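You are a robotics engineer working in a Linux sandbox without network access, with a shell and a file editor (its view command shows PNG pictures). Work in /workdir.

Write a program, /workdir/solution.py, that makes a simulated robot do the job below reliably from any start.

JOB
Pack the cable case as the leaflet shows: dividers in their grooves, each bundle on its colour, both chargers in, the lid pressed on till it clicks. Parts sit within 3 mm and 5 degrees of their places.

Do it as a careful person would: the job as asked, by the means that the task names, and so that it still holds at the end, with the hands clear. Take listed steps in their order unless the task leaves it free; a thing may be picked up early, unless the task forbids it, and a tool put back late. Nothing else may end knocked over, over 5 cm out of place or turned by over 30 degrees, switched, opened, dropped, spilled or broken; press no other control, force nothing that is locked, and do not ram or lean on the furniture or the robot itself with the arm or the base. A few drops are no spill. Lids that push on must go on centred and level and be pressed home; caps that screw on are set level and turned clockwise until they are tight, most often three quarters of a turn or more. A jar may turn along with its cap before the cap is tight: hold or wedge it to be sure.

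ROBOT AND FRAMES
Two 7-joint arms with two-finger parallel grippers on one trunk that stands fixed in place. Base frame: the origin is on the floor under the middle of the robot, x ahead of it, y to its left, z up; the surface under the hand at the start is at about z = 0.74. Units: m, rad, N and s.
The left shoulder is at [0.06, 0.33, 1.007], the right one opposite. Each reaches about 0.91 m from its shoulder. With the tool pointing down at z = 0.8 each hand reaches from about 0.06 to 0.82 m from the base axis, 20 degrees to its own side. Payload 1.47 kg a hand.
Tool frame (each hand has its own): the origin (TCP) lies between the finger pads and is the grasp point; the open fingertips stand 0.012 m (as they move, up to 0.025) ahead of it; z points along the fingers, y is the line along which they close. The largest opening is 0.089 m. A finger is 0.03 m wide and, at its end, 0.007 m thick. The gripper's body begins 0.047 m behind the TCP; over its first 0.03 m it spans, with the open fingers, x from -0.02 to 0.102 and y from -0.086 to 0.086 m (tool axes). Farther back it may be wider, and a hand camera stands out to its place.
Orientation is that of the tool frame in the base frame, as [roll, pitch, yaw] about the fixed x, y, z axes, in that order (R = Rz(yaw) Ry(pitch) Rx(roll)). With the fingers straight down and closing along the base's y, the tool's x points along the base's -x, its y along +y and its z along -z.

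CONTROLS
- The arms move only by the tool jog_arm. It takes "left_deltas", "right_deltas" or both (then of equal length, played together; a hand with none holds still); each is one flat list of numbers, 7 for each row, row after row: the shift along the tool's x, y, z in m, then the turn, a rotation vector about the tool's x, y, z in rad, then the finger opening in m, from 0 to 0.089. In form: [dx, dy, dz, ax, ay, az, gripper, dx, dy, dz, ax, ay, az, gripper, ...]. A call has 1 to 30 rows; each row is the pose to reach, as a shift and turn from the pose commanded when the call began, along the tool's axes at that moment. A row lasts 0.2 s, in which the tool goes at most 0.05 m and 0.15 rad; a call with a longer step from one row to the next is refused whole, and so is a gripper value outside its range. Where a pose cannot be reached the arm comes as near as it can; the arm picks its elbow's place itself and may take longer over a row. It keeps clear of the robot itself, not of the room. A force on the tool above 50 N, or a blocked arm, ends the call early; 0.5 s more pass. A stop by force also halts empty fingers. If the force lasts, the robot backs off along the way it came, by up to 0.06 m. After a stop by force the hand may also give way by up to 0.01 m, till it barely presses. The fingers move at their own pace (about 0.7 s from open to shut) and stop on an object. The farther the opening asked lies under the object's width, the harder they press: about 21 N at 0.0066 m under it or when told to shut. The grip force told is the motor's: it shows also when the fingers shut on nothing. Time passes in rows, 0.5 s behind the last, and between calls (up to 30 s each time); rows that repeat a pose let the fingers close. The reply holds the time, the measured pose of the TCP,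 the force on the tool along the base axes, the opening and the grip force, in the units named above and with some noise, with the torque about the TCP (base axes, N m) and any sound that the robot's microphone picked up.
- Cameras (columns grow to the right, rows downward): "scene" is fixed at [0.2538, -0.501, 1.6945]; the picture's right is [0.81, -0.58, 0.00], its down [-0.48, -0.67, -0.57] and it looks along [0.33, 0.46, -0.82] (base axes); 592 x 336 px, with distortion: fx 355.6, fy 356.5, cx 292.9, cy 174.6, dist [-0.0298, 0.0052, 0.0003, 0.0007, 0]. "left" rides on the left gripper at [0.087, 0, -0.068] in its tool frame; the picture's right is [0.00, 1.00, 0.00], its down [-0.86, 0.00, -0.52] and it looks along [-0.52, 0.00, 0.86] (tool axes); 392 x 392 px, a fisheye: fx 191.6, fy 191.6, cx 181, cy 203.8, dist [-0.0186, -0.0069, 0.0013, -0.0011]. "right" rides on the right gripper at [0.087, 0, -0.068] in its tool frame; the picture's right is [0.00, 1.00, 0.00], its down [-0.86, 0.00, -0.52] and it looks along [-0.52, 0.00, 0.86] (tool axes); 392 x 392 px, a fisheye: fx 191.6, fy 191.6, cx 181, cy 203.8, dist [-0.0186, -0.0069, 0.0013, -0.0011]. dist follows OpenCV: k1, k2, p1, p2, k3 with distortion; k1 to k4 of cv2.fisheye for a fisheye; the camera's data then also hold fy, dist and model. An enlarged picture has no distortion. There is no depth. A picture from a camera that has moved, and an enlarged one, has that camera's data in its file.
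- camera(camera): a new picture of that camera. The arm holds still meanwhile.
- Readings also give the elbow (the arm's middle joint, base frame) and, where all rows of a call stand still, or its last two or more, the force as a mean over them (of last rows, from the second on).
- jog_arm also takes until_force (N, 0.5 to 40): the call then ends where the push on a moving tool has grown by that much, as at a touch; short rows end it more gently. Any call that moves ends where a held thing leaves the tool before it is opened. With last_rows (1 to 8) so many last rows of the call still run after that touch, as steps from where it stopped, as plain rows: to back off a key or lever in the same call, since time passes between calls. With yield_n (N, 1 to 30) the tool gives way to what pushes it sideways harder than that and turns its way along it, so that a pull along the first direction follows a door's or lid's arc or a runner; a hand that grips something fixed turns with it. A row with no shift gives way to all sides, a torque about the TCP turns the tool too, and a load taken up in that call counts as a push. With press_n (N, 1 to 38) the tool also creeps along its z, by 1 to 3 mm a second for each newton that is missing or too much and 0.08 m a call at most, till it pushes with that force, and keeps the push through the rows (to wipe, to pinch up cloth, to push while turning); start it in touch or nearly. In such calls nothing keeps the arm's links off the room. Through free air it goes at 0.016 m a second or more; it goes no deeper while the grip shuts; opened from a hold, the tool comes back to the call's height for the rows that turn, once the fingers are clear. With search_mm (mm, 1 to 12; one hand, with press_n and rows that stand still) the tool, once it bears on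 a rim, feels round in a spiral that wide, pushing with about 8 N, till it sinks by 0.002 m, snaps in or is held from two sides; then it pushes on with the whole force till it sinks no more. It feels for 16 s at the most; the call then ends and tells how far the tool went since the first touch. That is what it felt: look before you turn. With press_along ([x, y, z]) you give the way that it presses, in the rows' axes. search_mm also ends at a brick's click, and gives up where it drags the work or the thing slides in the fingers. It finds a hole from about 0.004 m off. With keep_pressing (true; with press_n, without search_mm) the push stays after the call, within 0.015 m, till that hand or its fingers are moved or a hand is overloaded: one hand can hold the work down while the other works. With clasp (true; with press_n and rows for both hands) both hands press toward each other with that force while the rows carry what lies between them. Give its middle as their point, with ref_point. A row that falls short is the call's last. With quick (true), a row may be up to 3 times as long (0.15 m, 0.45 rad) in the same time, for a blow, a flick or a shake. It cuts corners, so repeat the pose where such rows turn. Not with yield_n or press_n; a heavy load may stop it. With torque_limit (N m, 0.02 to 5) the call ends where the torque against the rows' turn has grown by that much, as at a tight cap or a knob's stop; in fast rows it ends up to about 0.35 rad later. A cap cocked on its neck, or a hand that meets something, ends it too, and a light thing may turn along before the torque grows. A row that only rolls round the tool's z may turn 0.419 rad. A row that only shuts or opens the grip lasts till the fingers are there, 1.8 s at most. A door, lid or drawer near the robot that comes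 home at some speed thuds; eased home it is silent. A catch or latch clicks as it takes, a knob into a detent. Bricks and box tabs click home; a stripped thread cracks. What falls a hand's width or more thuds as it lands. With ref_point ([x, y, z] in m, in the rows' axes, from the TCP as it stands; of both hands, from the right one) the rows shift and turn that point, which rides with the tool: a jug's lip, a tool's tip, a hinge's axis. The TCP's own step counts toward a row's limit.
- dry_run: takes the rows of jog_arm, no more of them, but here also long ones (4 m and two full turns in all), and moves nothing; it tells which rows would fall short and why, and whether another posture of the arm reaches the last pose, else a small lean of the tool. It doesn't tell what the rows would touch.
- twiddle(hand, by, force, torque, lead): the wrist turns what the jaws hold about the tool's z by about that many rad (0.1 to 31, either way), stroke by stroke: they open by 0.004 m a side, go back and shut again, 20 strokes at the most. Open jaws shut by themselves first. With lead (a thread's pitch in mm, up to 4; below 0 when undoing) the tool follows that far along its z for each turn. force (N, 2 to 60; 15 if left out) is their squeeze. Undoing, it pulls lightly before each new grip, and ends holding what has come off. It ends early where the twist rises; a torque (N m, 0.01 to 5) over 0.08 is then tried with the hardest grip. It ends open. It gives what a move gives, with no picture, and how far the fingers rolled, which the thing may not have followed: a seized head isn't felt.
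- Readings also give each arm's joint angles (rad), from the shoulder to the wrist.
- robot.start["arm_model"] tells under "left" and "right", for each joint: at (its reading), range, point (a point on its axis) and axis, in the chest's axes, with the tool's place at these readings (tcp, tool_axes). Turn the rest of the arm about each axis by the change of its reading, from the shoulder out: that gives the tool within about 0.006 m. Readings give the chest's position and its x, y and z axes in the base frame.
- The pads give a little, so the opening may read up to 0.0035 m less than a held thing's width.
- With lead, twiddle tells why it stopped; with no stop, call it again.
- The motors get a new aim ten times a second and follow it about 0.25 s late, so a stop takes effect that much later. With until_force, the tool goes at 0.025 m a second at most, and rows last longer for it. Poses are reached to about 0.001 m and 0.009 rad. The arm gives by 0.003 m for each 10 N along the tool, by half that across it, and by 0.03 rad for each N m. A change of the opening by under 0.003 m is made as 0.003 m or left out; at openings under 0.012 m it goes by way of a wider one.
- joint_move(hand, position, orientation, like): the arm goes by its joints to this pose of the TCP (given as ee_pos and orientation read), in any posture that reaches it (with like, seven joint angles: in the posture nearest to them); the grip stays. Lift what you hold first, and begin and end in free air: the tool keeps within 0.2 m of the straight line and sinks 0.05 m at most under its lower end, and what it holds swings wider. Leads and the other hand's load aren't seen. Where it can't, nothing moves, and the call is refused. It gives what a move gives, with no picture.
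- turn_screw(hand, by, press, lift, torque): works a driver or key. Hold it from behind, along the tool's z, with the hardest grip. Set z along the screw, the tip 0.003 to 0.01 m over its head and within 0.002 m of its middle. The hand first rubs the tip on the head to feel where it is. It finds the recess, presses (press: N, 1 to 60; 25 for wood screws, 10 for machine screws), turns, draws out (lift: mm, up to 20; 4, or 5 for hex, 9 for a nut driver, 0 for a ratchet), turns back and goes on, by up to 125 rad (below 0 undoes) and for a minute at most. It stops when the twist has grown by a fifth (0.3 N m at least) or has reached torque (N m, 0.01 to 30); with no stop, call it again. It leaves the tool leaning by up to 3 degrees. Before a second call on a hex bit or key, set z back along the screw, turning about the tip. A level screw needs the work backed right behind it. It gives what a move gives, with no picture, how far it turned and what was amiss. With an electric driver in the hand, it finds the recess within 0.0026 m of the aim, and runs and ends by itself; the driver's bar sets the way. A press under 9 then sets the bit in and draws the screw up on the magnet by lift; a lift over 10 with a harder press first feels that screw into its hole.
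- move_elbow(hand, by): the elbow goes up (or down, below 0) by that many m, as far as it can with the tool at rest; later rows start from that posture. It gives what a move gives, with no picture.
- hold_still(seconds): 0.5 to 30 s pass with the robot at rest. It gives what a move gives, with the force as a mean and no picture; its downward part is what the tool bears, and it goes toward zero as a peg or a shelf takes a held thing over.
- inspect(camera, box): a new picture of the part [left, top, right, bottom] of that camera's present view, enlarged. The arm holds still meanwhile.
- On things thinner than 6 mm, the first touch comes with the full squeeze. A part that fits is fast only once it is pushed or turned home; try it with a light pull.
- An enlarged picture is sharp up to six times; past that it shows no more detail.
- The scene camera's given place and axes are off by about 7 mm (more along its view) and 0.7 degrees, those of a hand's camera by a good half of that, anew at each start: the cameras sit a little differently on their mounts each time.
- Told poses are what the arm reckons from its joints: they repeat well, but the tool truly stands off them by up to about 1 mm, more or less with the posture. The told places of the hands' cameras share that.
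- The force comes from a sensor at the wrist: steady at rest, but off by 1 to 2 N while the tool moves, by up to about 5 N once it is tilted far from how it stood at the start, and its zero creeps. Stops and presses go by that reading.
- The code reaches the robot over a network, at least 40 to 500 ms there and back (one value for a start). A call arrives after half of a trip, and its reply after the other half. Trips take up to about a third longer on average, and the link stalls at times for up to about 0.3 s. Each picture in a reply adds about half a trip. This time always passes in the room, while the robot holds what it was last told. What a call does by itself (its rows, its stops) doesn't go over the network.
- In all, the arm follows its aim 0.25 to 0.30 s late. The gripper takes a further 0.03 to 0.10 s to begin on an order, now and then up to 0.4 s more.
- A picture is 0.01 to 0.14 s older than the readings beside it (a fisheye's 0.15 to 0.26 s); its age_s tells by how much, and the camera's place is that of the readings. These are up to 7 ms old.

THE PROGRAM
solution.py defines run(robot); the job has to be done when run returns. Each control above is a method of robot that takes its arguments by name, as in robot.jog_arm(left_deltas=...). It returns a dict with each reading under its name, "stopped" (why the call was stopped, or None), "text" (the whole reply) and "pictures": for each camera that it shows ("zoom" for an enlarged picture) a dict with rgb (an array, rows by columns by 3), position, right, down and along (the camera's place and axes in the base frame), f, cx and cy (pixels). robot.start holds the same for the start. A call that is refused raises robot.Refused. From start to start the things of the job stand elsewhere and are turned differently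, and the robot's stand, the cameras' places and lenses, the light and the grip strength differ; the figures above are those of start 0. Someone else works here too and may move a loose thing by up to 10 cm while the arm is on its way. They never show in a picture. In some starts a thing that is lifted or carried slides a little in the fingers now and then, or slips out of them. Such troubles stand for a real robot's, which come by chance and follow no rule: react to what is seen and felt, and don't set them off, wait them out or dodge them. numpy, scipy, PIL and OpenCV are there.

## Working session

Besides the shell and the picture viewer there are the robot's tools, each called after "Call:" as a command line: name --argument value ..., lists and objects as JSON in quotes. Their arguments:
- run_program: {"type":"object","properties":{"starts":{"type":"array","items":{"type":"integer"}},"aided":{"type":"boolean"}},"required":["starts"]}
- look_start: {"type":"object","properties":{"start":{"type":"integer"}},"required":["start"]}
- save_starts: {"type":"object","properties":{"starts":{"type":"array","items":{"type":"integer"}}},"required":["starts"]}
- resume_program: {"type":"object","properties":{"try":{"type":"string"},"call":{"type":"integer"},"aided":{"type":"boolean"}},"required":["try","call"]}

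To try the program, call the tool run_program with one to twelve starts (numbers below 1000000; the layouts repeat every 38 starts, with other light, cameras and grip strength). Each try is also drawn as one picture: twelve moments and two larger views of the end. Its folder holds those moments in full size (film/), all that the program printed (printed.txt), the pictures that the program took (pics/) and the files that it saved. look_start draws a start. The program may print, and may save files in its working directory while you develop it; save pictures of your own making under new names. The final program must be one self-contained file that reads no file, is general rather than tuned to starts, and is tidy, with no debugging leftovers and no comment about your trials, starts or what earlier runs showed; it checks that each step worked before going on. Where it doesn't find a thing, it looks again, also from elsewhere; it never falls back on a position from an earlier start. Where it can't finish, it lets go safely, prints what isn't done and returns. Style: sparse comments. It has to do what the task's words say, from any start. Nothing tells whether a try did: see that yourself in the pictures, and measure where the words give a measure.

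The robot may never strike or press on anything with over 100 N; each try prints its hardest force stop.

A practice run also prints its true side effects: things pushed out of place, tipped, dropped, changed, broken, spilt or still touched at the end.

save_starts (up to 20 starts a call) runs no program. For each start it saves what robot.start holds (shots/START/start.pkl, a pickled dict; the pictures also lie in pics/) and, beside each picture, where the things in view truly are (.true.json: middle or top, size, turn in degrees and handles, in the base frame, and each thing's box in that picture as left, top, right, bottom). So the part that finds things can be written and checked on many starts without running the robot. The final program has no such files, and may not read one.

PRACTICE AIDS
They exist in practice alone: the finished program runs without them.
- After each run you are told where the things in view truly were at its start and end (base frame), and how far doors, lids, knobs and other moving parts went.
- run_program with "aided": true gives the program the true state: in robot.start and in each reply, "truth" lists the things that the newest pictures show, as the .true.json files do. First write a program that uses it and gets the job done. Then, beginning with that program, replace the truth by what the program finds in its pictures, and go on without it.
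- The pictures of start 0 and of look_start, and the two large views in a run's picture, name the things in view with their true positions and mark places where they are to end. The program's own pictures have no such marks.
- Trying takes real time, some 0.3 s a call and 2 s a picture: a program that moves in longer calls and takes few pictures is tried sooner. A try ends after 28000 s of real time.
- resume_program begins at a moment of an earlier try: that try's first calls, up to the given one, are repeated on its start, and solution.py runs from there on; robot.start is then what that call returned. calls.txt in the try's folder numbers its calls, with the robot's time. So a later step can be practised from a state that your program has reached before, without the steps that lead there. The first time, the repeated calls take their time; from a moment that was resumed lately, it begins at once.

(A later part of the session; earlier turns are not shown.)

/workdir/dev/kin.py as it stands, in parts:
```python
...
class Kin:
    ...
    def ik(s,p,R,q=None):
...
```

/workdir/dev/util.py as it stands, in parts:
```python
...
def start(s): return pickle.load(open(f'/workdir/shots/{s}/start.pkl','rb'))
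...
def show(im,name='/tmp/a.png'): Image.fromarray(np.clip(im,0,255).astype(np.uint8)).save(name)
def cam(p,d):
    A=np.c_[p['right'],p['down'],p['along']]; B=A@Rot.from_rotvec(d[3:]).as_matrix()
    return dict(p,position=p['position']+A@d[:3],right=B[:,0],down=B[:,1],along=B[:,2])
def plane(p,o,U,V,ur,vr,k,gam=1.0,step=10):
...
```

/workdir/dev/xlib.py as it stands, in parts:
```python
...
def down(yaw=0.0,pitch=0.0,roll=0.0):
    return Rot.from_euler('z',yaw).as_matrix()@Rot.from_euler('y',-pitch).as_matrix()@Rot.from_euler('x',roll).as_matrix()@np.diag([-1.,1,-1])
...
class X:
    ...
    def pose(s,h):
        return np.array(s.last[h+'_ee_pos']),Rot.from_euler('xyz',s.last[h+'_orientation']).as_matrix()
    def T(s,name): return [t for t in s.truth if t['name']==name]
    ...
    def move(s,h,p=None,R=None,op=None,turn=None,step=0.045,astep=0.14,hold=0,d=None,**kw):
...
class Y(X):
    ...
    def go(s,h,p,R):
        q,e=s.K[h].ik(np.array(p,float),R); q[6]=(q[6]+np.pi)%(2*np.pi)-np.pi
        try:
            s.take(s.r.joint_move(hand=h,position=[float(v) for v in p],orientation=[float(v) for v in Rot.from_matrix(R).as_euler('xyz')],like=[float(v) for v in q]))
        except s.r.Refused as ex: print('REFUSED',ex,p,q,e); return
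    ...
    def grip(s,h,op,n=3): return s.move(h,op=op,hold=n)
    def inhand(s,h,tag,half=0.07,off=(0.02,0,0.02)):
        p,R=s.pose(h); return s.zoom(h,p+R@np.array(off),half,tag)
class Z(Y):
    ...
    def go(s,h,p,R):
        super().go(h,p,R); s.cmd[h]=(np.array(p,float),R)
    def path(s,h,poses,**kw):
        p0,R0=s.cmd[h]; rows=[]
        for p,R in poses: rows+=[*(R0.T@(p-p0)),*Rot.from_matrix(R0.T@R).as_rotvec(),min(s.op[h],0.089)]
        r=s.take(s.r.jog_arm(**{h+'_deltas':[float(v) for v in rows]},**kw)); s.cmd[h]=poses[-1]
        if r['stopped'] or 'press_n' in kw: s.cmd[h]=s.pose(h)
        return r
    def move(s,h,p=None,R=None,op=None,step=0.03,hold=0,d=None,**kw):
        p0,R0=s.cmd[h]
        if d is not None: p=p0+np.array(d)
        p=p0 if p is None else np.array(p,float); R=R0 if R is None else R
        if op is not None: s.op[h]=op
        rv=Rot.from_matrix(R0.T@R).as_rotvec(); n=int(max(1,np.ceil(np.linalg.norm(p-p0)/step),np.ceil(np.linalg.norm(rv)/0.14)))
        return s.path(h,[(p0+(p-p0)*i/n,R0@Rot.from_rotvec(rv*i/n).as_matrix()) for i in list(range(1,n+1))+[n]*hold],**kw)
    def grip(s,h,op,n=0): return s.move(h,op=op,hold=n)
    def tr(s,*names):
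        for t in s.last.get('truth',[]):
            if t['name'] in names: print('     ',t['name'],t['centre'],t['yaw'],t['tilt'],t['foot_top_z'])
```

Call:
run_program --starts '[4,5]' --aided true

```text
start 4: the program crashed; ended at 105 s after 41 calls; force stops 0; side effects: cc hank purple is still touched; picture: runs/013_start4/film.png
truly, at the start (base frame, m): case divider middle [0.51, -0.24, 0.766], turned -90.0 degrees; case divider middle [0.546, -0.24, 0.766], turned -90.0 degrees; case divider middle [0.582, -0.24, 0.766], turned -90.0 degrees; case divider middle [0.618, -0.24, 0.766], turned -90.0 degrees; cable bundle middle [0.716, 0.321, 0.761], turned 3.0 degrees; cable bundle middle [0.764, 0.421, 0.758], turned -79.0 degrees; cable bundle middle [0.592, 0.418, 0.757], turned -140.0 degrees; cable bundle middle [0.585, 0.254, 0.761], turned 162.0 degrees; cable bundle middle [0.716, 0.252, 0.761], turned 0.0 degrees; travel charger middle [0.678, -0.214, 0.759], turned -83.0 degrees; travel charger middle [0.668, -0.288, 0.759], turned 113.0 degrees; case lid middle [0.718, 0.04, 0.762], turned -90.0 degrees; cable case middle [0.545, 0.04, 0.766], turned -90.0 degrees; green work board middle [0.628, 0.04, 0.75], turned -90.0 degrees; orange t-shirt middle [0.537, -0.485, 0.767], its own corners (two of the hem, then the upper outer ends) [[0.528, -0.524, 0.746], [0.546, -0.538, 0.745], [0.628, -0.492, 0.746], [0.458, -0.581, 0.745]], the middle of its top edge [0.488, -0.481, 0.745], 25% lying open; laundry basket middle [0.55, -0.492, 0.76], turned -90.0 degrees
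truly, at the end (base frame, m): case divider middle [0.51, -0.24, 0.766], turned -90.0 degrees; case divider middle [0.546, -0.24, 0.766], turned -90.0 degrees; case divider middle [0.582, -0.24, 0.766], turned -90.0 degrees; case divider middle [0.618, -0.24, 0.766], turned -90.0 degrees; cable bundle middle [0.716, 0.321, 0.761], turned 3.0 degrees; cable bundle middle [0.764, 0.421, 0.758], turned -79.0 degrees; cable bundle middle [0.592, 0.418, 0.757], turned -140.0 degrees; cable bundle middle [0.585, 0.254, 0.761], turned 162.0 degrees; cable bundle middle [0.377, 0.332, 0.753], turned -2.0 degrees; travel charger middle [0.678, -0.214, 0.759], turned -83.0 degrees; travel charger middle [0.668, -0.288, 0.759], turned 113.0 degrees; case lid middle [0.718, 0.04, 0.762], turned -90.0 degrees; orange t-shirt middle [0.537, -0.485, 0.767], its own corners (two of the hem, then the upper outer ends) [[0.528, -0.524, 0.746], [0.546, -0.538, 0.745], [0.628, -0.492, 0.746], [0.458, -0.581, 0.745]], the middle of its top edge [0.488, -0.481, 0.745], 25% lying open; cable case middle [0.545, 0.04, 0.766], turned -90.0 degrees; laundry basket middle [0.55, -0.492, 0.76], turned -90.0 degrees; green work board middle [0.628, 0.04, 0.75], turned -90.0 degrees
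{'name': 'cable bundle', 'centre': [0.716, 0.252, 0.761], 'size': [0.112, 0.035, 0.026], 'yaw': 0.0, 'tilt': 0, 'foot_top_z': [0.748, 0.774]}
[-3.  1. 13.] y-2 t0
REFUSED it found no way there; nothing moved [0.3739 0.33   0.8285] [ 0.0006 -0.0815  0.      3.2701  0.0009 -0.7969  0.0001] 1.001087897251691e-06
floor [-37.4344  50.1     13.4832]
u -60 v 0 h 64.2 F [0.1, -0.1, -0.1] [0. 0. 0.] 0.0 0
u -54 v 0 h 60.2 F [-0.2, 0.1, 0.0] [0. 0. 0.] 0.0 0
u -48 v 0 h 56.0 F [0.1, 0.1, -0.2] [0. 0. 0.] 0.0 0
u -42 v 0 h 51.8 F [-0.1, 0.2, -0.3] [0. 0. 0.] 0.0 0
u -36 v 0 h 48.0 F [-0.3, 0.4, -0.1] [0. 0. 0.] 0.0 0
u -30 v 0 h 43.8 F [-0.1, 0.2, -0.2] [0. 0. 0.] 0.0 0
u -24 v 0 h 40.1 F [0.0, 0.3, 0.1] [0. 0. 0.] 0.0 0
u -18 v 0 h 35.8 F [-0.2, 0.1, 0.3] [0. 0. 0.] 0.0 0
u -12 v 0 h 31.2 F [0.1, 0.4, 0.1] [0. 0. 0.] 0.0 0
u -6 v 0 h 27.8 F [0.2, 0.4, 0.1] [0. 0. 0.] 0.0 0
u 0 v 0 h 23.0 F [0.0, 0.5, -0.2] [0. 0. 0.] 0.0 0
u 6 v 0 h 21.4 F [-0.5, 0.4, 0.2] [-0.  1.  0.] 0.0 0
Traceback (most recent call last):
  File "solution.py", line 155, in run
    for u in range(-60,61,6): probe(u,0)
                              ~~~~~^^^^^
  File "solution.py", line 150, in probe
    a0=np.r_[x.cmd[h][0][:2],0.772-off[2]]; a1=p+[0,0,0.032]-off; x.path(h,[(a0,R),((2*a0+a1)/3,R),((a0+2*a1)/3,R),(a1,R),(p+[0,0,0.029]-off,R)])
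                                                                  ~~~~~~^^^^^^^^^^^^^^^^^^^^^^^^^^^^^^^^^^^^^^^^^^^^^^^^^^^^^^^^^^^^^^^^^^^^^^^^^
  File "solution.py", line 92, in path
    r=s.take(s.r.jog_arm(**{h+'_deltas':[float(v) for v in rows]},**kw)); s.cmd[h]=poses[-1]
             ~~~~~~~~~~~^^^^^^^^^^^^^^^^^^^^^^^^^^^^^^^^^^^^^^^^^^^^^^^
Refused: row 1 steps farther than a row can; nothing moved

start 5: the program crashed; ended at 106 s after 41 calls; force stops 0; side effects: cc hank green is still touched; picture: runs/013_start5/film.png
truly, at the start (base frame, m): case divider middle [0.51, -0.29, 0.766], turned -90.0 degrees; case divider middle [0.546, -0.29, 0.766], turned -90.0 degrees; case divider middle [0.582, -0.29, 0.766], turned -90.0 degrees; case divider middle [0.618, -0.29, 0.766], turned -90.0 degrees; cable bundle middle [0.716, 0.271, 0.761], turned 3.0 degrees; cable bundle middle [0.691, 0.384, 0.753], turned -5.0 degrees; cable bundle middle [0.567, 0.34, 0.761], turned 125.0 degrees; cable bundle middle [0.561, 0.225, 0.761], turned -5.0 degrees; cable bundle middle [0.716, 0.202, 0.761], turned 0.0 degrees; travel charger middle [0.7, -0.231, 0.759], turned 83.0 degrees; travel charger middle [0.715, -0.335, 0.759], turned -85.0 degrees; case lid middle [0.718, -0.01, 0.762], turned -90.0 degrees; cable case middle [0.544, -0.01, 0.766], turned -90.0 degrees; green work board middle [0.628, -0.01, 0.75], turned -90.0 degrees; orange t-shirt middle [0.537, -0.535, 0.767], its own corners (two of the hem, then the upper outer ends) [[0.528, -0.574, 0.746], [0.546, -0.588, 0.745], [0.628, -0.542, 0.746], [0.458, -0.631, 0.745]], the middle of its top edge [0.488, -0.531, 0.745], 25% lying open
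truly, at the end (base frame, m): case divider middle [0.51, -0.29, 0.766], turned -90.0 degrees; case divider middle [0.546, -0.29, 0.766], turned -90.0 degrees; case divider middle [0.582, -0.29, 0.766], turned -90.0 degrees; case divider middle [0.618, -0.29, 0.766], turned -90.0 degrees; cable bundle middle [0.716, 0.271, 0.761], turned 3.0 degrees; cable bundle middle [0.691, 0.384, 0.753], turned -5.0 degrees; cable bundle middle [0.375, 0.33, 0.753], turned 0.0 degrees; cable bundle middle [0.561, 0.225, 0.761], turned -5.0 degrees; cable bundle middle [0.716, 0.202, 0.761], turned 0.0 degrees; travel charger middle [0.7, -0.231, 0.759], turned 83.0 degrees; travel charger middle [0.715, -0.335, 0.759], turned -85.0 degrees; case lid middle [0.718, -0.01, 0.762], turned -90.0 degrees; orange t-shirt middle [0.537, -0.535, 0.767], its own corners (two of the hem, then the upper outer ends) [[0.528, -0.574, 0.746], [0.546, -0.588, 0.745], [0.628, -0.542, 0.746], [0.458, -0.631, 0.745]], the middle of its top edge [0.488, -0.531, 0.745], 25% lying open; laundry basket middle [0.55, -0.542, 0.76], turned -90.0 degrees; cable case middle [0.544, -0.01, 0.766], turned -90.0 degrees; green work board middle [0.628, -0.01, 0.75], turned -90.0 degrees
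{'name': 'cable bundle', 'centre': [0.567, 0.34, 0.761], 'size': [0.111, 0.033, 0.026], 'yaw': 125.0, 'tilt': 0, 'foot_top_z': [0.748, 0.774]}
[-4.  0. 13.] y0 t0
REFUSED it found no way there; nothing moved [0.3739 0.33   0.8285] [-0.0007 -0.077   0.      3.2688 -0.0006 -0.8002 -0.0001] 9.710663662242813e-07
floor [-37.3344  49.9     13.1832]
u -60 v 0 h 64.5 F [-0.2, -0.1, -0.1] [0. 0. 0.] 0.0 0
u -54 v 0 h 60.6 F [-0.2, -0.2, -0.1] [0. 0. 0.] 0.0 0
u -48 v 0 h 56.8 F [-0.2, -0.3, -0.1] [0. 0. 0.] 0.0 0
u -42 v 0 h 52.6 F [-0.1, -0.6, 0.1] [0. 0. 0.] 0.0 0
u -36 v 0 h 48.2 F [-0.1, -0.1, -0.1] [0. 0. 0.] 0.0 0
u -30 v 0 h 44.5 F [-0.4, -0.1, -0.1] [0. 0. 0.] 0.0 0
u -24 v 0 h 40.3 F [-0.2, -0.1, 0.2] [0. 0. 0.] 0.0 0
u -18 v 0 h 36.2 F [-0.5, 0.0, 0.2] [0. 0. 0.] 0.0 0
u -12 v 0 h 31.9 F [-0.3, -0.3, 0.2] [0. 0. 0.] 0.0 0
u -6 v 0 h 28.0 F [-0.3, -0.2, 0.0] [0. 0. 0.] 0.0 0
u 0 v 0 h 23.8 F [-0.3, -0.5, 0.2] [0. 0. 0.] 0.0 0
u 6 v 0 h 21.6 F [-0.2, -0.1, 0.4] [-1.  0.  0.] 0.0 1
Traceback (most recent call last):
  File "solution.py", line 155, in run
    for u in range(-60,61,6): probe(u,0)
                              ~~~~~^^^^^
  File "solution.py", line 150, in probe
    a0=np.r_[x.cmd[h][0][:2],0.772-off[2]]; a1=p+[0,0,0.032]-off; x.path(h,[(a0,R),((2*a0+a1)/3,R),((a0+2*a1)/3,R),(a1,R),(p+[0,0,0.029]-off,R)])
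                                                                  ~~~~~~^^^^^^^^^^^^^^^^^^^^^^^^^^^^^^^^^^^^^^^^^^^^^^^^^^^^^^^^^^^^^^^^^^^^^^^^^
  File "solution.py", line 92, in path
    r=s.take(s.r.jog_arm(**{h+'_deltas':[float(v) for v in rows]},**kw)); s.cmd[h]=poses[-1]
             ~~~~~~~~~~~^^^^^^^^^^^^^^^^^^^^^^^^^^^^^^^^^^^^^^^^^^^^^^^
Refused: row 1 steps farther than a row can; nothing moved
```

```bash
cd /workdir/dev; python3 - <<'E'
from util import *
from kin import *
s=start(4); K=Kin(s,'left'); print(K.rng.T); print(K.pt, K.ax)
for p,R in [((0.70,0.25,0.79),down(np.pi,-0.75)),((0.716,0.23,0.79),down(-np.pi/2,-0.75)),((0.716,0.27,0.79),down(np.pi/2,-0.75)),((0.56,0.34,0.79),down(np.pi,-0.75))]:
    print(K.ik(np.array(p),R), R[:,2])
E
```

```text
[[-3.0543 -2.0246 -3.0543 -0.0524 -3.0543 -1.6581 -3.0543]
 [ 3.0543  2.0595  3.0543  3.1591  3.0543  3.1067  3.0543]]
[[ 0.0602  0.3301  1.0067]
 [ 0.0602  0.3301  1.0067]
 [-0.0006  0.3802  1.2889]
 [ 0.0454  0.359   1.3026]
 [ 0.3617  0.2066  1.3025]
 [ 0.3617  0.2066  1.3025]
 [ 0.4297  0.1727  1.2054]] [[ 0.      0.     -1.    ]
 [ 0.6358  0.7719  0.    ]
 [ 0.2076 -0.171  -0.9632]
 [ 0.4329  0.899  -0.0663]
 [-0.8723  0.4364  0.2206]
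 [ 0.4474  0.8943  0.0003]
 [ 0.0005 -0.0006  1.    ]]
(array([ 0.2341,  0.6679,  0.    ,  2.0664,  0.4609, -0.3639, -0.2614]), np.float64(5.114806472459089e-06)) [ 0.6816 -0.     -0.7317]
(array([ 0.3844,  1.2057,  0.    ,  0.773 , -0.685 ,  1.5155,  2.1214]), np.float64(2.405555142852129e-06)) [-0.      0.6816 -0.7317]
(array([-0.1353,  0.9655,  0.    ,  1.2181,  0.8037,  1.2178, -2.0986]), np.float64(2.2674262656848003e-06)) [-0.     -0.6816 -0.7317]
(array([-0.0377,  0.4208,  0.    ,  2.6294, -0.0416, -0.6585,  0.0057]), np.float64(6.502835605676913e-07)) [ 0.6816 -0.     -0.7317]
```

```bash
cd /workdir/dev; cat > e8.py <<'E'
def run(robot):
    x=Z(robot); c=np.array(x.T('cable case')[0]['centre'])
    def near(p,name='cable bundle'):
        t=min([t for t in x.last['truth'] if t['name']==name],key=lambda t:np.linalg.norm(np.array(t['centre'][:2])-p[:2])); return t
    h='left'; x.go('right',[0.34,-0.33,1.0],down(0.5))
    B=x.T('cable bundle'); t=B[4] if c[1]>0.02 else B[0]; print(t); W=np.array([*t['centre'][:2],0.748])
    def probe(u,v,R):
        off=R@[-0.015,0,0.025]
        t=near(W); a=np.radians(t['yaw']); p=np.array(t['centre'])+Rot.from_euler('z',a).apply([u/1000,v/1000,0]); p[2]=0.748
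        a0=np.r_[x.cmd[h][0][:2],0.780-off[2]]; a1=p+[0,0,0.032]-off; n=int(np.linalg.norm(a1-a0)/0.04)+1
        x.path(h,[(a0+(a1-a0)*i/n,R) for i in range(n+1)]+[(p+[0,0,0.029]-off,R)])
        r=x.move(h,p+[0,0,0.005]-off,step=0.0012,until_force=1.2); t2=near(W)
        print(f"u {u} v {v} h {(x.pose(h)[0]+off-p)[2]*1000:.1f}", np.round(Rot.from_euler('z',-a).apply(np.array(t2['centre'])-t['centre'])*1000),t2['yaw']-t['yaw'],t2['tilt'])
    R=down(np.pi,-0.75); x.grip(h,0); x.go(h,W+[-0.06,0,0.08],R); x.move(h,d=[0,0,-0.02])
    for u in range(-60,61,6): probe(u,0,R)
    x.move(h,d=[0,0,0.06]); R=down(-np.pi/2 if c[1]>0.02 else np.pi/2,-0.75); x.go(h,W+[-0.04,0,0.09],R); x.move(h,d=[0,0,-0.03])
    for u in (-46,5,35):
        for v in (0,-4,4,-8,8,-12,12,-16,16): probe(u,v,R)
    x.move(h,d=[0,0,0.06])
E
cat xlib.py kin.py e8.py > ../solution.py
```

```text
(no output)
```

Call:
run_program --starts '[4,5]' --aided true

```text
start 4: the program ran to its end; ended at 240 s after 104 calls; force stops 0; side effects: none; picture: runs/014_start4/film.png
truly, at the start (base frame, m): case divider middle [0.51, -0.24, 0.766], turned -90.0 degrees; case divider middle [0.546, -0.24, 0.766], turned -90.0 degrees; case divider middle [0.582, -0.24, 0.766], turned -90.0 degrees; case divider middle [0.618, -0.24, 0.766], turned -90.0 degrees; cable bundle middle [0.716, 0.321, 0.761], turned 3.0 degrees; cable bundle middle [0.764, 0.421, 0.758], turned -79.0 degrees; cable bundle middle [0.592, 0.418, 0.757], turned -140.0 degrees; cable bundle middle [0.585, 0.254, 0.761], turned 162.0 degrees; cable bundle middle [0.716, 0.252, 0.761], turned 0.0 degrees; travel charger middle [0.678, -0.214, 0.759], turned -83.0 degrees; travel charger middle [0.668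, -0.288, 0.759], turned 113.0 degrees; case lid middle [0.718, 0.04, 0.762], turned -90.0 degrees; cable case middle [0.545, 0.04, 0.766], turned -90.0 degrees; green work board middle [0.628, 0.04, 0.75], turned -90.0 degrees; orange t-shirt middle [0.537, -0.485, 0.767], its own corners (two of the hem, then the upper outer ends) [[0.528, -0.524, 0.746], [0.546, -0.538, 0.745], [0.628, -0.492, 0.746], [0.458, -0.581, 0.745]], the middle of its top edge [0.488, -0.481, 0.745], 25% lying open; laundry basket middle [0.55, -0.492, 0.76], turned -90.0 degrees
truly, at the end (base frame, m): case divider middle [0.51, -0.24, 0.766], turned -90.0 degrees; case divider middle [0.546, -0.24, 0.766], turned -90.0 degrees; case divider middle [0.582, -0.24, 0.766], turned -90.0 degrees; case divider middle [0.618, -0.24, 0.766], turned -90.0 degrees; cable bundle middle [0.717, 0.322, 0.761], turned 4.0 degrees; cable bundle middle [0.763, 0.423, 0.757], turned -78.0 degrees; cable bundle middle [0.592, 0.418, 0.757], turned -140.0 degrees; cable bundle middle [0.585, 0.254, 0.761], turned 162.0 degrees; cable bundle middle [0.766, 0.261, 0.761], turned -73.0 degrees; travel charger middle [0.678, -0.214, 0.759], turned -83.0 degrees; travel charger middle [0.668, -0.288, 0.759], turned 113.0 degrees; case lid middle [0.718, 0.04, 0.762], turned -90.0 degrees; cable case leaflet middle [0.914, 0.285, 0.873], turned -90.0 degrees; green work board middle [0.628, 0.04, 0.75], turned -90.0 degrees; cable case middle [0.545, 0.04, 0.766], turned -90.0 degrees; orange t-shirt middle [0.537, -0.485, 0.767], its own corners (two of the hem, then the upper outer ends) [[0.528, -0.524, 0.746], [0.546, -0.538, 0.745], [0.628, -0.492, 0.746], [0.458, -0.581, 0.745]], the middle of its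 top edge [0.488, -0.481, 0.745], 25% lying open
{'name': 'cable bundle', 'centre': [0.716, 0.252, 0.761], 'size': [0.112, 0.035, 0.026], 'yaw': 0.0, 'tilt': 0, 'foot_top_z': [0.748, 0.774]}
u -60 v 0 h 5.7 [11. -3.  2.] -4.0 18
u -54 v 0 h 4.9 [-1. -7. 16.] -21.0 43
u -48 v 0 h 4.8 [ 16.  10. -18.] -14.0 0
u -42 v 0 h 24.8 [0. 0. 0.] 0.0 1
u -36 v 0 h 24.7 [0. 0. 0.] 0.0 0
u -30 v 0 h 24.9 [1. 1. 0.] 0.0 0
u -24 v 0 h 22.3 [-1. -1.  0.] 0.0 1
u -18 v 0 h 20.6 [0. 0. 0.] 0.0 0
u -12 v 0 h 19.9 [1. 1. 0.] 0.0 0
u -6 v 0 h 18.4 [-1.  1.  0.] 0.0 0
u 0 v 0 h 19.7 [0. 0. 0.] 0.0 0
u 6 v 0 h 20.5 [0. 0. 0.] 0.0 0
u 12 v 0 h 20.5 [1. 1. 0.] 0.0 0
u 18 v 0 h 19.6 [0. 0. 0.] 0.0 0
u 24 v 0 h 20.6 [0. 0. 0.] 0.0 0
u 30 v 0 h 21.0 [0. 0. 0.] 0.0 0
u 36 v 0 h 18.5 [1. 1. 0.] 0.0 0
u 42 v 0 h 22.0 [0. 0. 0.] 0.0 0
u 48 v 0 h 22.7 [0. 0. 0.] 0.0 0
u 54 v 0 h 4.7 [-9. -1.  0.] 0.0 0
u 60 v 0 h 4.8 [-3.  0.  0.] 1.0 0
u -46 v 0 h 25.0 [0. 0. 0.] 0.0 1
u -46 v -4 h 24.9 [0. 0. 0.] -1.0 1
u -46 v 4 h 24.6 [ 0. -4.  0.] -6.0 5
u -46 v -8 h 20.8 [1. 1. 0.] -5.0 18
u -46 v 8 h 24.9 [0. 5. 0.] 0.0 1
u -46 v -12 h 5.1 [2. 6. 0.] -8.0 0
u -46 v 12 h 10.7 [-0. -2.  0.] 0.0 6
u -46 v -16 h 6.3 [2. 3. 1.] -6.0 25
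u -46 v 16 h 25.0 [ 1.  9. -1.] -1.0 1
u 5 v 0 h 23.2 [-0. -1.  0.] 0.0 1
u 5 v -4 h 21.8 [-1. -0.  0.] 0.0 5
u 5 v 4 h 22.9 [0. 1. 0.] 0.0 1
u 5 v -8 h 22.4 [0. 0. 0.] 0.0 1
u 5 v 8 h 21.9 [-1.  2.  0.] -1.0 0
u 5 v -12 h 21.2 [0. 0. 0.] 0.0 2
u 5 v 12 h 20.8 [-1.  1.  0.] -1.0 0
u 5 v -16 h 15.7 [0. 1. 0.] -6.0 13
u 5 v 16 h 8.3 [1. 5. 0.] 0.0 1
u 35 v 0 h 10.8 [0. 1. 0.] 0.0 0
u 35 v -4 h 11.0 [0. 0. 0.] 0.0 0
u 35 v 4 h 14.3 [0. 0. 0.] 0.0 0
u 35 v -8 h 13.4 [0. 0. 0.] 0.0 0
u 35 v 8 h 22.0 [0. 0. 0.] 0.0 0
u 35 v -12 h 22.1 [0. 0. 0.] 0.0 0
u 35 v 12 h 21.5 [0. 0. 0.] 0.0 0
u 35 v -16 h 21.0 [0. 0. 0.] 0.0 0
u 35 v 16 h 21.1 [0. 0. 0.] 0.0 0

start 5: the program ran to its end; ended at 230 s after 104 calls; force stops 0; side effects: none; picture: runs/014_start5/film.png
truly, at the start (base frame, m): case divider middle [0.51, -0.29, 0.766], turned -90.0 degrees; case divider middle [0.546, -0.29, 0.766], turned -90.0 degrees; case divider middle [0.582, -0.29, 0.766], turned -90.0 degrees; case divider middle [0.618, -0.29, 0.766], turned -90.0 degrees; cable bundle middle [0.716, 0.271, 0.761], turned 3.0 degrees; cable bundle middle [0.691, 0.384, 0.753], turned -5.0 degrees; cable bundle middle [0.567, 0.34, 0.761], turned 125.0 degrees; cable bundle middle [0.561, 0.225, 0.761], turned -5.0 degrees; cable bundle middle [0.716, 0.202, 0.761], turned 0.0 degrees; travel charger middle [0.7, -0.231, 0.759], turned 83.0 degrees; travel charger middle [0.715, -0.335, 0.759], turned -85.0 degrees; case lid middle [0.718, -0.01, 0.762], turned -90.0 degrees; cable case middle [0.544, -0.01, 0.766], turned -90.0 degrees; green work board middle [0.628, -0.01, 0.75], turned -90.0 degrees; orange t-shirt middle [0.537, -0.535, 0.767], its own corners (two of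 the hem, then the upper outer ends) [[0.528, -0.574, 0.746], [0.546, -0.588, 0.745], [0.628, -0.542, 0.746], [0.458, -0.631, 0.745]], the middle of its top edge [0.488, -0.531, 0.745], 25% lying open
truly, at the end (base frame, m): case divider middle [0.51, -0.29, 0.766], turned -90.0 degrees; case divider middle [0.546, -0.29, 0.766], turned -90.0 degrees; case divider middle [0.582, -0.29, 0.766], turned -90.0 degrees; case divider middle [0.618, -0.29, 0.766], turned -90.0 degrees; cable bundle middle [0.748, 0.255, 0.761], turned 23.0 degrees; cable bundle middle [0.691, 0.384, 0.753], turned -5.0 degrees; cable bundle middle [0.567, 0.34, 0.761], turned 125.0 degrees; cable bundle middle [0.561, 0.225, 0.761], turned -5.0 degrees; cable bundle middle [0.716, 0.202, 0.761], turned 0.0 degrees; travel charger middle [0.7, -0.231, 0.759], turned 83.0 degrees; travel charger middle [0.715, -0.335, 0.759], turned -85.0 degrees; case lid middle [0.718, -0.01, 0.762], turned -90.0 degrees; cable case leaflet middle [0.914, 0.235, 0.873], turned -90.0 degrees; green work board middle [0.628, -0.01, 0.75], turned -90.0 degrees; orange t-shirt middle [0.537, -0.535, 0.767], its own corners (two of the hem, then the upper outer ends) [[0.528, -0.574, 0.746], [0.546, -0.588, 0.745], [0.628, -0.542, 0.746], [0.458, -0.631, 0.745]], the middle of its top edge [0.488, -0.531, 0.745], 25% lying open; laundry basket middle [0.55, -0.542, 0.76], turned -90.0 degrees
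{'name': 'cable bundle', 'centre': [0.716, 0.271, 0.761], 'size': [0.112, 0.031, 0.026], 'yaw': 3.0, 'tilt': 0, 'foot_top_z': [0.748, 0.774]}
u -60 v 0 h 13.8 [ 6. -1.  0.] 2.0 0
u -54 v 0 h 5.4 [-4.  4. 20.] 9.0 43
u -48 v 0 h 11.1 [ 19.  -5. -20.] 1.0 4
u -42 v 0 h 24.0 [ 0. -2.  0.] 1.0 6
u -36 v 0 h 24.6 [ 0. -2.  0.] 0.0 2
u -30 v 0 h 24.4 [0. 0. 0.] 0.0 0
u -24 v 0 h 22.2 [-1.  0.  0.] 0.0 1
u -18 v 0 h 20.8 [0. 0. 0.] 0.0 1
u -12 v 0 h 19.1 [0. 0. 0.] 0.0 1
u -6 v 0 h 17.9 [0. 0. 0.] 0.0 1
u 0 v 0 h 18.3 [-0. -1.  0.] 0.0 0
u 6 v 0 h 19.9 [0. 0. 0.] 0.0 0
u 12 v 0 h 19.0 [-1.  0.  0.] 0.0 1
u 18 v 0 h 20.0 [0. 0. 0.] 0.0 0
u 24 v 0 h 19.9 [0. 1. 0.] 0.0 2
u 30 v 0 h 20.6 [0. 0. 0.] 0.0 2
u 36 v 0 h 19.6 [ 1. -0.  0.] 2.0 0
u 42 v 0 h 23.0 [0. 0. 0.] 0.0 0
u 48 v 0 h 22.5 [0. 0. 0.] 0.0 0
u 54 v 0 h 13.2 [-3. -0.  0.] 0.0 0
u 60 v 0 h 8.1 [-1.  0.  0.] 0.0 0
u -46 v 0 h 24.8 [ 1. -0.  0.] 0.0 2
u -46 v -4 h 25.2 [0. 0. 0.] 0.0 1
u -46 v 4 h 22.7 [0. 0. 0.] 3.0 13
u -46 v -8 h 19.7 [ 1. -0.  0.] -2.0 14
u -46 v 8 h 21.5 [-0. -1.  0.] 1.0 13
u -46 v -12 h 9.1 [-0.  2.  0.] -4.0 24
u -46 v 12 h 5.0 [  2. -10.   0.] 6.0 0
u -46 v -16 h 4.9 [0. 5. 0.] 0.0 22
u -46 v 16 h 5.5 [ 1. -8.  0.] 3.0 0
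u 5 v 0 h 21.1 [0. 1. 0.] 0.0 1
u 5 v -4 h 20.2 [-0. -1.  0.] 0.0 0
u 5 v 4 h 20.9 [1. 0. 0.] 0.0 0
u 5 v -8 h 18.6 [-1.  0.  0.] 0.0 1
u 5 v 8 h 19.2 [0. 0. 0.] 0.0 1
u 5 v -12 h 15.0 [0. 0. 0.] 0.0 0
u 5 v 12 h 13.9 [ 1. -3.  0.] -1.0 0
u 5 v -16 h 9.9 [-0.  2.  0.] 0.0 0
u 5 v 16 h 5.4 [ 2. -6.  0.] 0.0 0
u 35 v 0 h 20.3 [-1.  1.  0.] 0.0 2
u 35 v -4 h 20.1 [ 1. -1.  0.] 0.0 0
u 35 v 4 h 20.7 [0. 0. 0.] 0.0 1
u 35 v -8 h 20.9 [0. 1. 0.] 0.0 0
u 35 v 8 h 21.9 [0. 1. 0.] 0.0 1
u 35 v -12 h 20.0 [-0. -1.  0.] 0.0 0
u 35 v 12 h 23.2 [0. 0. 0.] 0.0 0
u 35 v -16 h 21.8 [0. 0. 0.] 0.0 0
u 35 v 16 h 19.7 [-0. -1.  0.] -1.0 0
```

```bash
cd /workdir/dev; python3 - <<'E'
from util import *
S=pickle.load(open('../runs/005_start4/saved.pkl','rb')); g,c,m,v=pickle.load(open('geo.pkl','rb'))
ims=[]
for i,(x,y,a) in {11:(0.585,0.254,162),12:(0.716,0.321,3),13:(0.716,0.252,0)}.items():
    p=cam(S[i],m[S[i]['hand']]); a=np.radians(a); print(p['position'])
    ims.append(plane(p,[x,y,0.748+0.025],[np.cos(a),np.sin(a),0],[np.sin(a),-np.cos(a),0],(-65,65),(-25,25),8,0.7,10))
show(np.vstack(ims))
E
```

```text
[0.4673 0.3036 0.9736]
[0.6255 0.2938 0.9725]
[0.6254 0.2935 0.9722]
```

View /tmp/a.png

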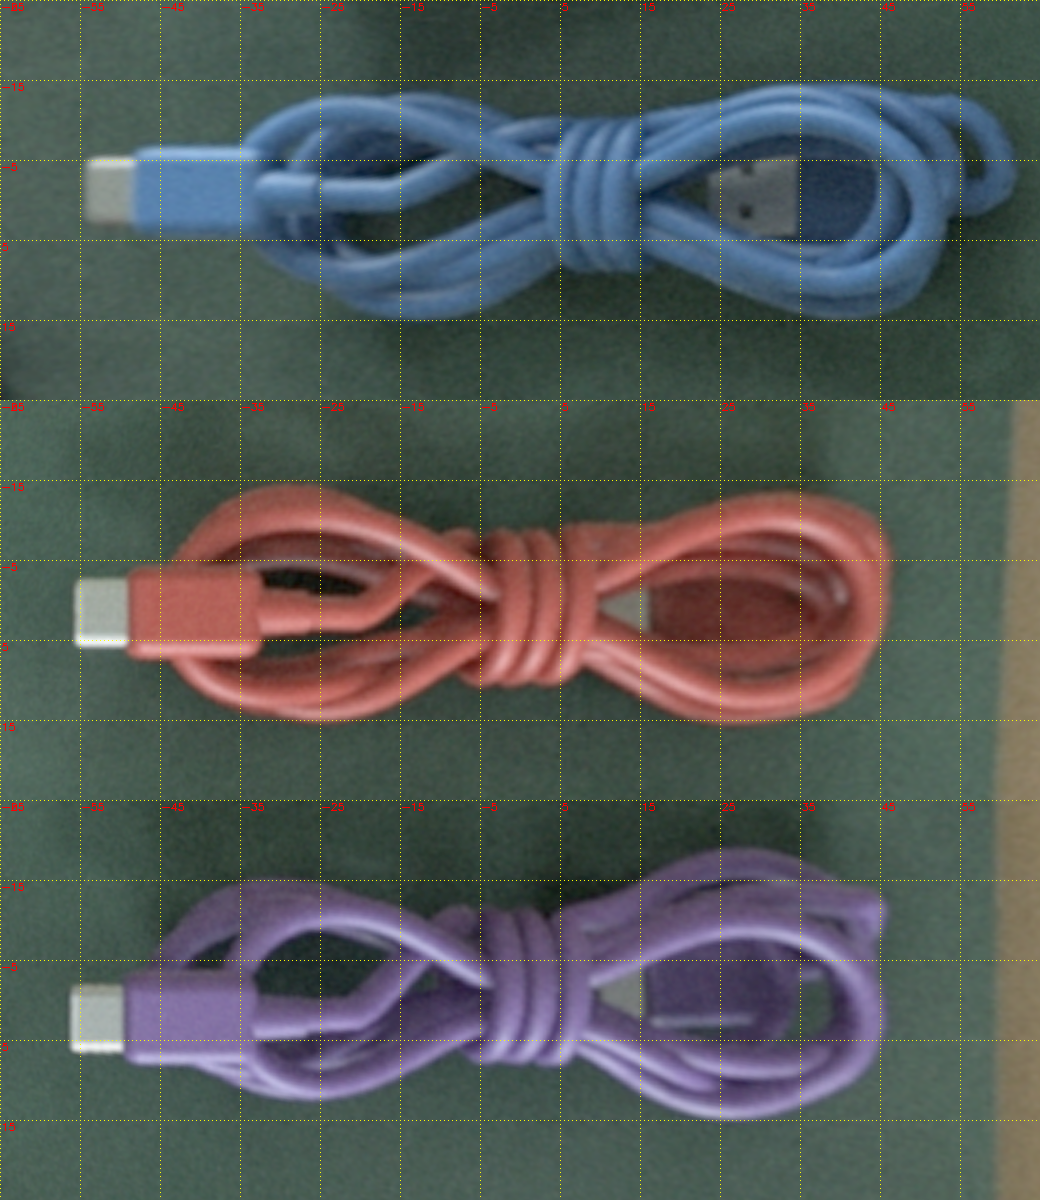

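```bash
cd /workdir/dev; cat > e9.py <<'E'
def run(robot):
    x=Z(robot); c=np.array(x.T('cable case')[0]['centre']); c[2]=0.748; c[0]=round((c[0]-0.0445)*20)/20+0.0445
    def near(p,name='cable bundle'):
        t=min([t for t in x.last['truth'] if t['name']==name],key=lambda t:np.linalg.norm(np.array(t['centre'][:2])-p[:2])); return t
    def fmt(t,o): return f"{np.round((np.array(t['centre'])-o)*1000,0)} y{t['yaw']:.0f} t{t['tilt']}"
    h='left'; x.go('right',[0.34,-0.33,1.0],down(0.5))
    B=x.T('cable bundle'); ks=[(4,-0.002),(3,0.001)] if c[1]>0.02 else [(0,-0.0015),(2,0.0)]
    def pick(t,z0,tip,dx,dy):
        a=np.radians(t['yaw']); w=np.array(t['centre'])+Rot.from_euler('z',a).apply([dx,dy,0]); R=down(a+np.pi)
        if np.linalg.norm(x.cmd[h][0]-w)>0.1: x.go(h,[w[0],w[1],0.86],R)
        x.move(h,[w[0],w[1],z0+0.06],R,op=0.022); x.move(h,[w[0],w[1],z0+tip+0.025]); f=x.last[h+'_force']; x.grip(h,0); print('  F',f,x.last[h+'_force'],'z',round((x.pose(h)[0][2]-z0-0.025)*1000,1),end=' ')
    for n,(k,dy) in enumerate(ks):
        t=B[k]; tip=0.0205; dx=-0.047
        pick(t,0.748,tip,dx,dy); x.move(h,d=[0,0,0.08]); W=c+[0,0.09-0.1*n,0]
        x.go(h,W+[dx,dy,0.11],down(np.pi)); x.inhand(h,'a',0.08)
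        for tipn,dxn in [(20.5,-47),(22.5,-47),(22.5,-47),(21.5,-47),(19.5,-47),(21.5,-41),(23.5,-47),(20.5,-47)]:
            x.move(h,W+[dx,dy,0.08],down(np.pi)); a0=fmt(near(W),W)
            x.move(h,W+[dx,dy,0.0268+0.025],down(np.pi)); w=x.last[h+'_opening']; a=fmt(near(W),W)
            x.grip(h,0.017); t=near(W); print(f'tip {tip*1000:.1f} dx {dx} w {w*1000:.1f}',a0,a,'->',fmt(t,W))
            tip=tipn/1000; dx=dxn/1000; pick(t,0.752,tip,dx,dy)
        x.grip(h,0.017); x.move(h,d=[0,0,0.08]); print()
    x.tr('cable case')
E
cat xlib.py kin.py e9.py > ../solution.py
```

```text
(no output)
```

Call:
run_program --starts '[4,5]' --aided true

```text
start 4: the program ran to its end; ended at 130 s after 115 calls; force stops 0; side effects: none; picture: runs/015_start4/film.png
truly, at the start (base frame, m): case divider middle [0.51, -0.24, 0.766], turned -90.0 degrees; case divider middle [0.546, -0.24, 0.766], turned -90.0 degrees; case divider middle [0.582, -0.24, 0.766], turned -90.0 degrees; case divider middle [0.618, -0.24, 0.766], turned -90.0 degrees; cable bundle middle [0.716, 0.321, 0.761], turned 3.0 degrees; cable bundle middle [0.764, 0.421, 0.758], turned -79.0 degrees; cable bundle middle [0.592, 0.418, 0.757], turned -140.0 degrees; cable bundle middle [0.585, 0.254, 0.761], turned 162.0 degrees; cable bundle middle [0.716, 0.252, 0.761], turned 0.0 degrees; travel charger middle [0.678, -0.214, 0.759], turned -83.0 degrees; travel charger middle [0.668, -0.288, 0.759], turned 113.0 degrees; case lid middle [0.718, 0.04, 0.762], turned -90.0 degrees; cable case middle [0.545, 0.04, 0.766], turned -90.0 degrees; green work board middle [0.628, 0.04, 0.75], turned -90.0 degrees; orange t-shirt middle [0.537, -0.485, 0.767], its own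 corners (two of the hem, then the upper outer ends) [[0.528, -0.524, 0.746], [0.546, -0.538, 0.745], [0.628, -0.492, 0.746], [0.458, -0.581, 0.745]], the middle of its top edge [0.488, -0.481, 0.745], 25% lying open; laundry basket middle [0.55, -0.492, 0.76], turned -90.0 degrees
truly, at the end (base frame, m): case divider middle [0.51, -0.24, 0.766], turned -90.0 degrees; case divider middle [0.546, -0.24, 0.766], turned -90.0 degrees; case divider middle [0.582, -0.24, 0.766], turned -90.0 degrees; case divider middle [0.618, -0.24, 0.766], turned -90.0 degrees; cable bundle middle [0.716, 0.321, 0.761], turned 3.0 degrees; cable bundle middle [0.764, 0.422, 0.758], turned -79.0 degrees; cable bundle middle [0.592, 0.418, 0.757], turned -140.0 degrees; cable bundle middle [0.557, 0.055, 0.765], turned -3.0 degrees; cable bundle middle [0.561, 0.143, 0.765], turned -18.0 degrees; travel charger middle [0.678, -0.214, 0.759], turned -83.0 degrees; travel charger middle [0.668, -0.288, 0.759], turned 113.0 degrees; case lid middle [0.718, 0.04, 0.762], turned -90.0 degrees; cable case middle [0.554, 0.042, 0.766], turned -90.0 degrees; green work board middle [0.628, 0.04, 0.75], turned -90.0 degrees; orange t-shirt middle [0.537, -0.485, 0.767], its own corners (two of the hem, then the upper outer ends) [[0.528, -0.524, 0.746], [0.546, -0.538, 0.745], [0.628, -0.492, 0.746], [0.458, -0.581, 0.745]], the middle of its top edge [0.488, -0.481, 0.745], 25% lying open; laundry basket middle [0.55, -0.492, 0.76], turned -90.0 degrees
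  F [-0.1, -0.1, 0.4] [0.1, 0.1, 2.3] z 22.1 tip 20.5 dx -0.047 w 11.2 [ 3.  0. 46.] y0 t3 [ 3.  0. 18.] y0 t3 -> [ 2.  1. 17.] y-1 t0
  F [0.0, -0.2, 0.0] [0.0, -0.2, 1.2] z 21.4 tip 20.5 dx -0.047 w 11.2 [ 3.  0. 47.] y-1 t2 [ 4. -1. 19.] y-1 t2 -> [ 3. -1. 17.] y-1 t0
  F [-0.2, 0.0, 0.2] [0.2, -0.1, 0.8] z 23.2 tip 22.5 dx -0.047 w 11.2 [-0.  0. 44.] y0 t1 [-0.  0. 17.] y0 t1 -> [-0.  0. 17.] y0 t0
  F [-0.1, 0.0, -0.2] [0.5, -0.3, 1.0] z 23.1 tip 22.5 dx -0.047 w 11.2 [ 1.  0. 45.] y0 t3 [ 1.  0. 17.] y0 t2 -> [ 1.  1. 17.] y-1 t0
  F [0.0, -0.2, 0.0] [0.1, 0.0, 1.7] z 22.6 tip 21.5 dx -0.047 w 11.2 [ 2. -1. 46.] y0 t4 [ 2. -1. 18.] y0 t4 -> [ 2.  0. 17.] y-1 t0
  F [0.1, 0.1, 0.4] [-0.1, -0.3, 2.8] z 20.4 tip 19.5 dx -0.047 w 11.2 [ 5.  0. 48.] y0 t2 [ 5.  1. 20.] y0 t2 -> [ 4.  1. 17.] y-1 t0
  F [0.1, 0.1, 0.8] [0.3, 0.2, 2.6] z 23.1 tip 21.5 dx -0.041 w 11.2 [ 1.  0. 45.] y0 t4 [ 1.  0. 17.] y0 t4 -> [ 2.  1. 17.] y0 t0
  F [-0.2, 0.2, -0.1] [0.1, 0.1, 1.0] z 23.7 tip 23.5 dx -0.047 w 0.0 [ 3.  7. 17.] y-2 t0 [ 5. 11. 17.] y-7 t0 -> [ 7. 15. 17.] y-16 t0
  F [-0.3, 0.5, 0.5] [-0.2, -0.2, 1.6] z 21.5 
  F [0.0, -0.1, -0.2] [0.2, -0.1, 1.2] z 21.2 tip 20.5 dx -0.047 w 11.2 [ 3. -1. 47.] y-1 t3 [ 4. -1. 20.] y-1 t3 -> [ 3. -1. 17.] y-1 t0
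  F [-0.2, 0.5, -0.1] [0.0, 0.4, 1.9] z 21.7 tip 20.5 dx -0.047 w 11.2 [ 3.  0. 46.] y0 t2 [ 5. -1. 19.] y0 t2 -> [ 4.  0. 17.] y0 t0
  F [0.0, 0.4, -0.2] [-0.8, 0.6, 2.8] z 24.1 tip 22.5 dx -0.047 w 0.0 [ 5.  1. 17.] y-2 t0 [ 6.  3. 17.] y-3 t5 -> [ 6. 11. 17.] y-6 t10
  F [0.5, 0.2, 1.7] [0.0, 0.5, 3.3] z 24.0 tip 22.5 dx -0.047 w 0.0 [ 6. 15. 17.] y-4 t0 [ 6. 15. 17.] y-4 t0 -> [ 7. 17. 17.] y-9 t0
  F [-0.6, 0.5, 3.0] [-0.4, 0.3, 3.6] z 24.1 tip 21.5 dx -0.047 w 0.0 [ 9. 20. 17.] y-6 t0 [ 9. 20. 17.] y-6 t0 -> [ 9. 20. 17.] y-6 t0
  F [-1.5, 0.6, 4.9] [-2.9, 0.5, 8.8] z 24.2 tip 19.5 dx -0.047 w 0.0 [ 9. 19. 17.] y-3 t0 [ 8. 19. 17.] y-3 t0 -> [ 8. 20. 17.] y-4 t0
  F [-1.2, 0.3, 3.8] [-0.4, 0.2, 4.4] z 24.1 tip 21.5 dx -0.041 w 0.0 [ 9. 22. 17.] y-3 t0 [ 9. 22. 17.] y-3 t0 -> [ 9. 22. 17.] y-3 t0
  F [-0.3, 0.2, 0.2] [-0.3, 0.4, 0.7] z 24.3 tip 23.5 dx -0.047 w 0.0 [ 9. 26. 17.] y-2 t0 [ 9. 26. 17.] y-2 t0 -> [ 9. 26. 17.] y-2 t0
  F [-0.3, 0.4, 0.1] [-0.9, 0.1, 1.3] z 21.5 
      cable case [0.554, 0.042, 0.766] -90.0 0 [0.748, 0.784]

start 5: the program ran to its end; ended at 134 s after 116 calls; force stops 0; side effects: none; picture: runs/015_start5/film.png
truly, at the start (base frame, m): case divider middle [0.51, -0.29, 0.766], turned -90.0 degrees; case divider middle [0.546, -0.29, 0.766], turned -90.0 degrees; case divider middle [0.582, -0.29, 0.766], turned -90.0 degrees; case divider middle [0.618, -0.29, 0.766], turned -90.0 degrees; cable bundle middle [0.716, 0.271, 0.761], turned 3.0 degrees; cable bundle middle [0.691, 0.384, 0.753], turned -5.0 degrees; cable bundle middle [0.567, 0.34, 0.761], turned 125.0 degrees; cable bundle middle [0.561, 0.225, 0.761], turned -5.0 degrees; cable bundle middle [0.716, 0.202, 0.761], turned 0.0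 degrees; travel charger middle [0.7, -0.231, 0.759], turned 83.0 degrees; travel charger middle [0.715, -0.335, 0.759], turned -85.0 degrees; case lid middle [0.718, -0.01, 0.762], turned -90.0 degrees; cable case middle [0.544, -0.01, 0.766], turned -90.0 degrees; green work board middle [0.628, -0.01, 0.75], turned -90.0 degrees; orange t-shirt middle [0.537, -0.535, 0.767], its own corners (two of the hem, then the upper outer ends) [[0.528, -0.574, 0.746], [0.546, -0.588, 0.745], [0.628, -0.542, 0.746], [0.458, -0.631, 0.745]], the middle of its top edge [0.488, -0.531, 0.745], 25% lying open
truly, at the end (base frame, m): case divider middle [0.51, -0.29, 0.766], turned -90.0 degrees; case divider middle [0.546, -0.29, 0.766], turned -90.0 degrees; case divider middle [0.582, -0.29, 0.766], turned -90.0 degrees; case divider middle [0.618, -0.29, 0.766], turned -90.0 degrees; cable bundle middle [0.556, -0.039, 0.765], turned 13.0 degrees; cable bundle middle [0.691, 0.384, 0.753], turned -5.0 degrees; cable bundle middle [0.569, 0.343, 0.761], turned 134.0 degrees; cable bundle middle [0.561, 0.225, 0.761], turned -5.0 degrees; cable bundle middle [0.716, 0.202, 0.761], turned 0.0 degrees; travel charger middle [0.7, -0.231, 0.759], turned 83.0 degrees; travel charger middle [0.715, -0.335, 0.759], turned -85.0 degrees; case lid middle [0.718, -0.01, 0.762], turned -90.0 degrees; cable case middle [0.546, -0.011, 0.766], turned -90.0 degrees; green work board middle [0.628, -0.01, 0.75], turned -90.0 degrees; orange t-shirt middle [0.537, -0.535, 0.767], its own corners (two of the hem, then the upper outer ends) [[0.528, -0.574, 0.746], [0.546, -0.588, 0.745], [0.628, -0.542, 0.746], [0.458, -0.631, 0.745]], the middle of its top edge [0.488, -0.531, 0.745],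 25% lying open; laundry basket middle [0.55, -0.542, 0.76], turned -90.0 degrees
  F [0.0, 0.0, 0.3] [-0.2, 0.0, 0.1] z 20.9 tip 20.5 dx -0.047 w 11.5 [ 1. -3. 48.] y0 t11 [-0. -3. 20.] y0 t11 -> [-0. -3. 17.] y-2 t1
  F [0.1, 0.1, -0.1] [0.1, 0.2, 0.5] z 20.4 tip 20.5 dx -0.047 w 11.5 [ 2. -4. 48.] y0 t17 [ 2. -4. 20.] y0 t17 -> [ 1. -6. 17.] y-3 t2
  F [0.0, -0.3, 0.3] [-0.2, -0.3, -0.1] z 22.1 tip 22.5 dx -0.047 w 0.0 [  9. -20.  17.] y7 t0 [  9. -20.  17.] y7 t0 -> [  9. -20.  17.] y7 t0
  F [-0.5, -0.4, -0.1] [-0.4, 0.0, 0.1] z 22.6 tip 22.5 dx -0.047 w 10.8 [-0. -2. 45.] y0 t8 [ 1. -2. 17.] y0 t8 -> [ 1. -4. 17.] y0 t0
  F [-0.1, -0.1, 0.3] [-0.2, -0.1, -0.2] z 21.3 tip 21.5 dx -0.047 w 0.0 [  4. -46.  17.] y-9 t0 [  4. -46.  17.] y-9 t0 -> [  4. -46.  17.] y-9 t0
  F [0.2, -0.5, 0.1] [-0.3, -1.1, 6.3] z 24.3 tip 19.5 dx -0.047 w 0.0 [  5. -59.  17.] y-22 t0 [  5. -59.  17.] y-22 t0 -> [  5. -59.  17.] y-22 t0
  F [-0.2, -0.1, 0.1] [-0.2, -0.1, 0.0] z 22.0 tip 21.5 dx -0.041 w 11.2 [ 2. -2. 46.] y0 t9 [ 2. -2. 19.] y0 t10 -> [ 2. -3. 17.] y-2 t0
  F [-0.4, 0.0, -0.3] [-0.5, -0.1, -0.1] z 23.3 tip 23.5 dx -0.047 w 11.2 [-0. -1. 45.] y0 t2 [ 1. -1. 17.] y0 t2 -> [ 1. -2. 17.] y0 t1
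  F [-0.6, -0.2, 0.1] [-0.8, -0.2, 0.0] z 20.3 
  F [-0.2, -0.6, 0.9] [-0.2, -0.1, 6.1] z 24.9 tip 20.5 dx -0.047 w 0.0 [ 2. 94. 17.] y-1 t0 [ 2. 94. 17.] y-1 t0 -> [ 2. 94. 17.] y-1 t0
  F [-0.5, -0.7, 0.8] [-0.6, -0.6, 0.3] z 20.5 tip 20.5 dx -0.047 w 11.5 [ 1. -2. 48.] y0 t15 [ 2. -2. 21.] y0 t15 -> [ 1. -3. 17.] y-1 t2
  F [-0.1, -0.1, 0.2] [0.0, -0.1, 0.2] z 22.1 tip 22.5 dx -0.047 w 10.8 [ 1. -1. 45.] y0 t11 [ 2. -1. 18.] y0 t11 -> [ 1. -2. 17.] y-1 t1
  F [-0.4, -0.3, 0.2] [-0.3, -0.1, 1.5] z 22.4 tip 22.5 dx -0.047 w 11.2 [ 1.  0. 45.] y0 t6 [ 1. -1. 17.] y0 t6 -> [ 1. -2. 17.] y-1 t2
  F [-0.4, -0.1, 0.2] [-0.1, -0.2, 1.4] z 24.3 tip 21.5 dx -0.047 w 0.0 [  8. -10.  17.] y-16 t13 [  8. -11.  17.] y-16 t9 -> [  8. -14.  17.] y-17 t0
  F [-0.2, -0.3, 0.0] [-0.5, -0.3, 3.0] z 20.5 tip 19.5 dx -0.047 w 11.5 [ 2. -2. 46.] y0 t15 [ 3. -2. 18.] y0 t15 -> [ 2. -4. 17.] y-3 t1
  F [-0.5, -0.4, 0.3] [0.1, -0.9, 5.0] z 24.5 tip 21.5 dx -0.041 w 0.0 [  7. -10.  17.] y-3 t0 [  8. -12.  17.] y0 t0 -> [  9. -16.  17.] y8 t3
  F [-1.2, -0.1, 3.4] [-1.6, 0.1, 2.8] z 24.2 tip 23.5 dx -0.047 w 0.0 [ 10. -16.  17.] y13 t9 [ 10. -16.  17.] y13 t9 -> [ 10. -16.  17.] y13 t9
  F [-0.2, 0.1, -0.1] [-0.5, 0.2, 0.8] z 20.3 
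      cable case [0.546, -0.011, 0.766] -90.0 0 [0.748, 0.784]
```

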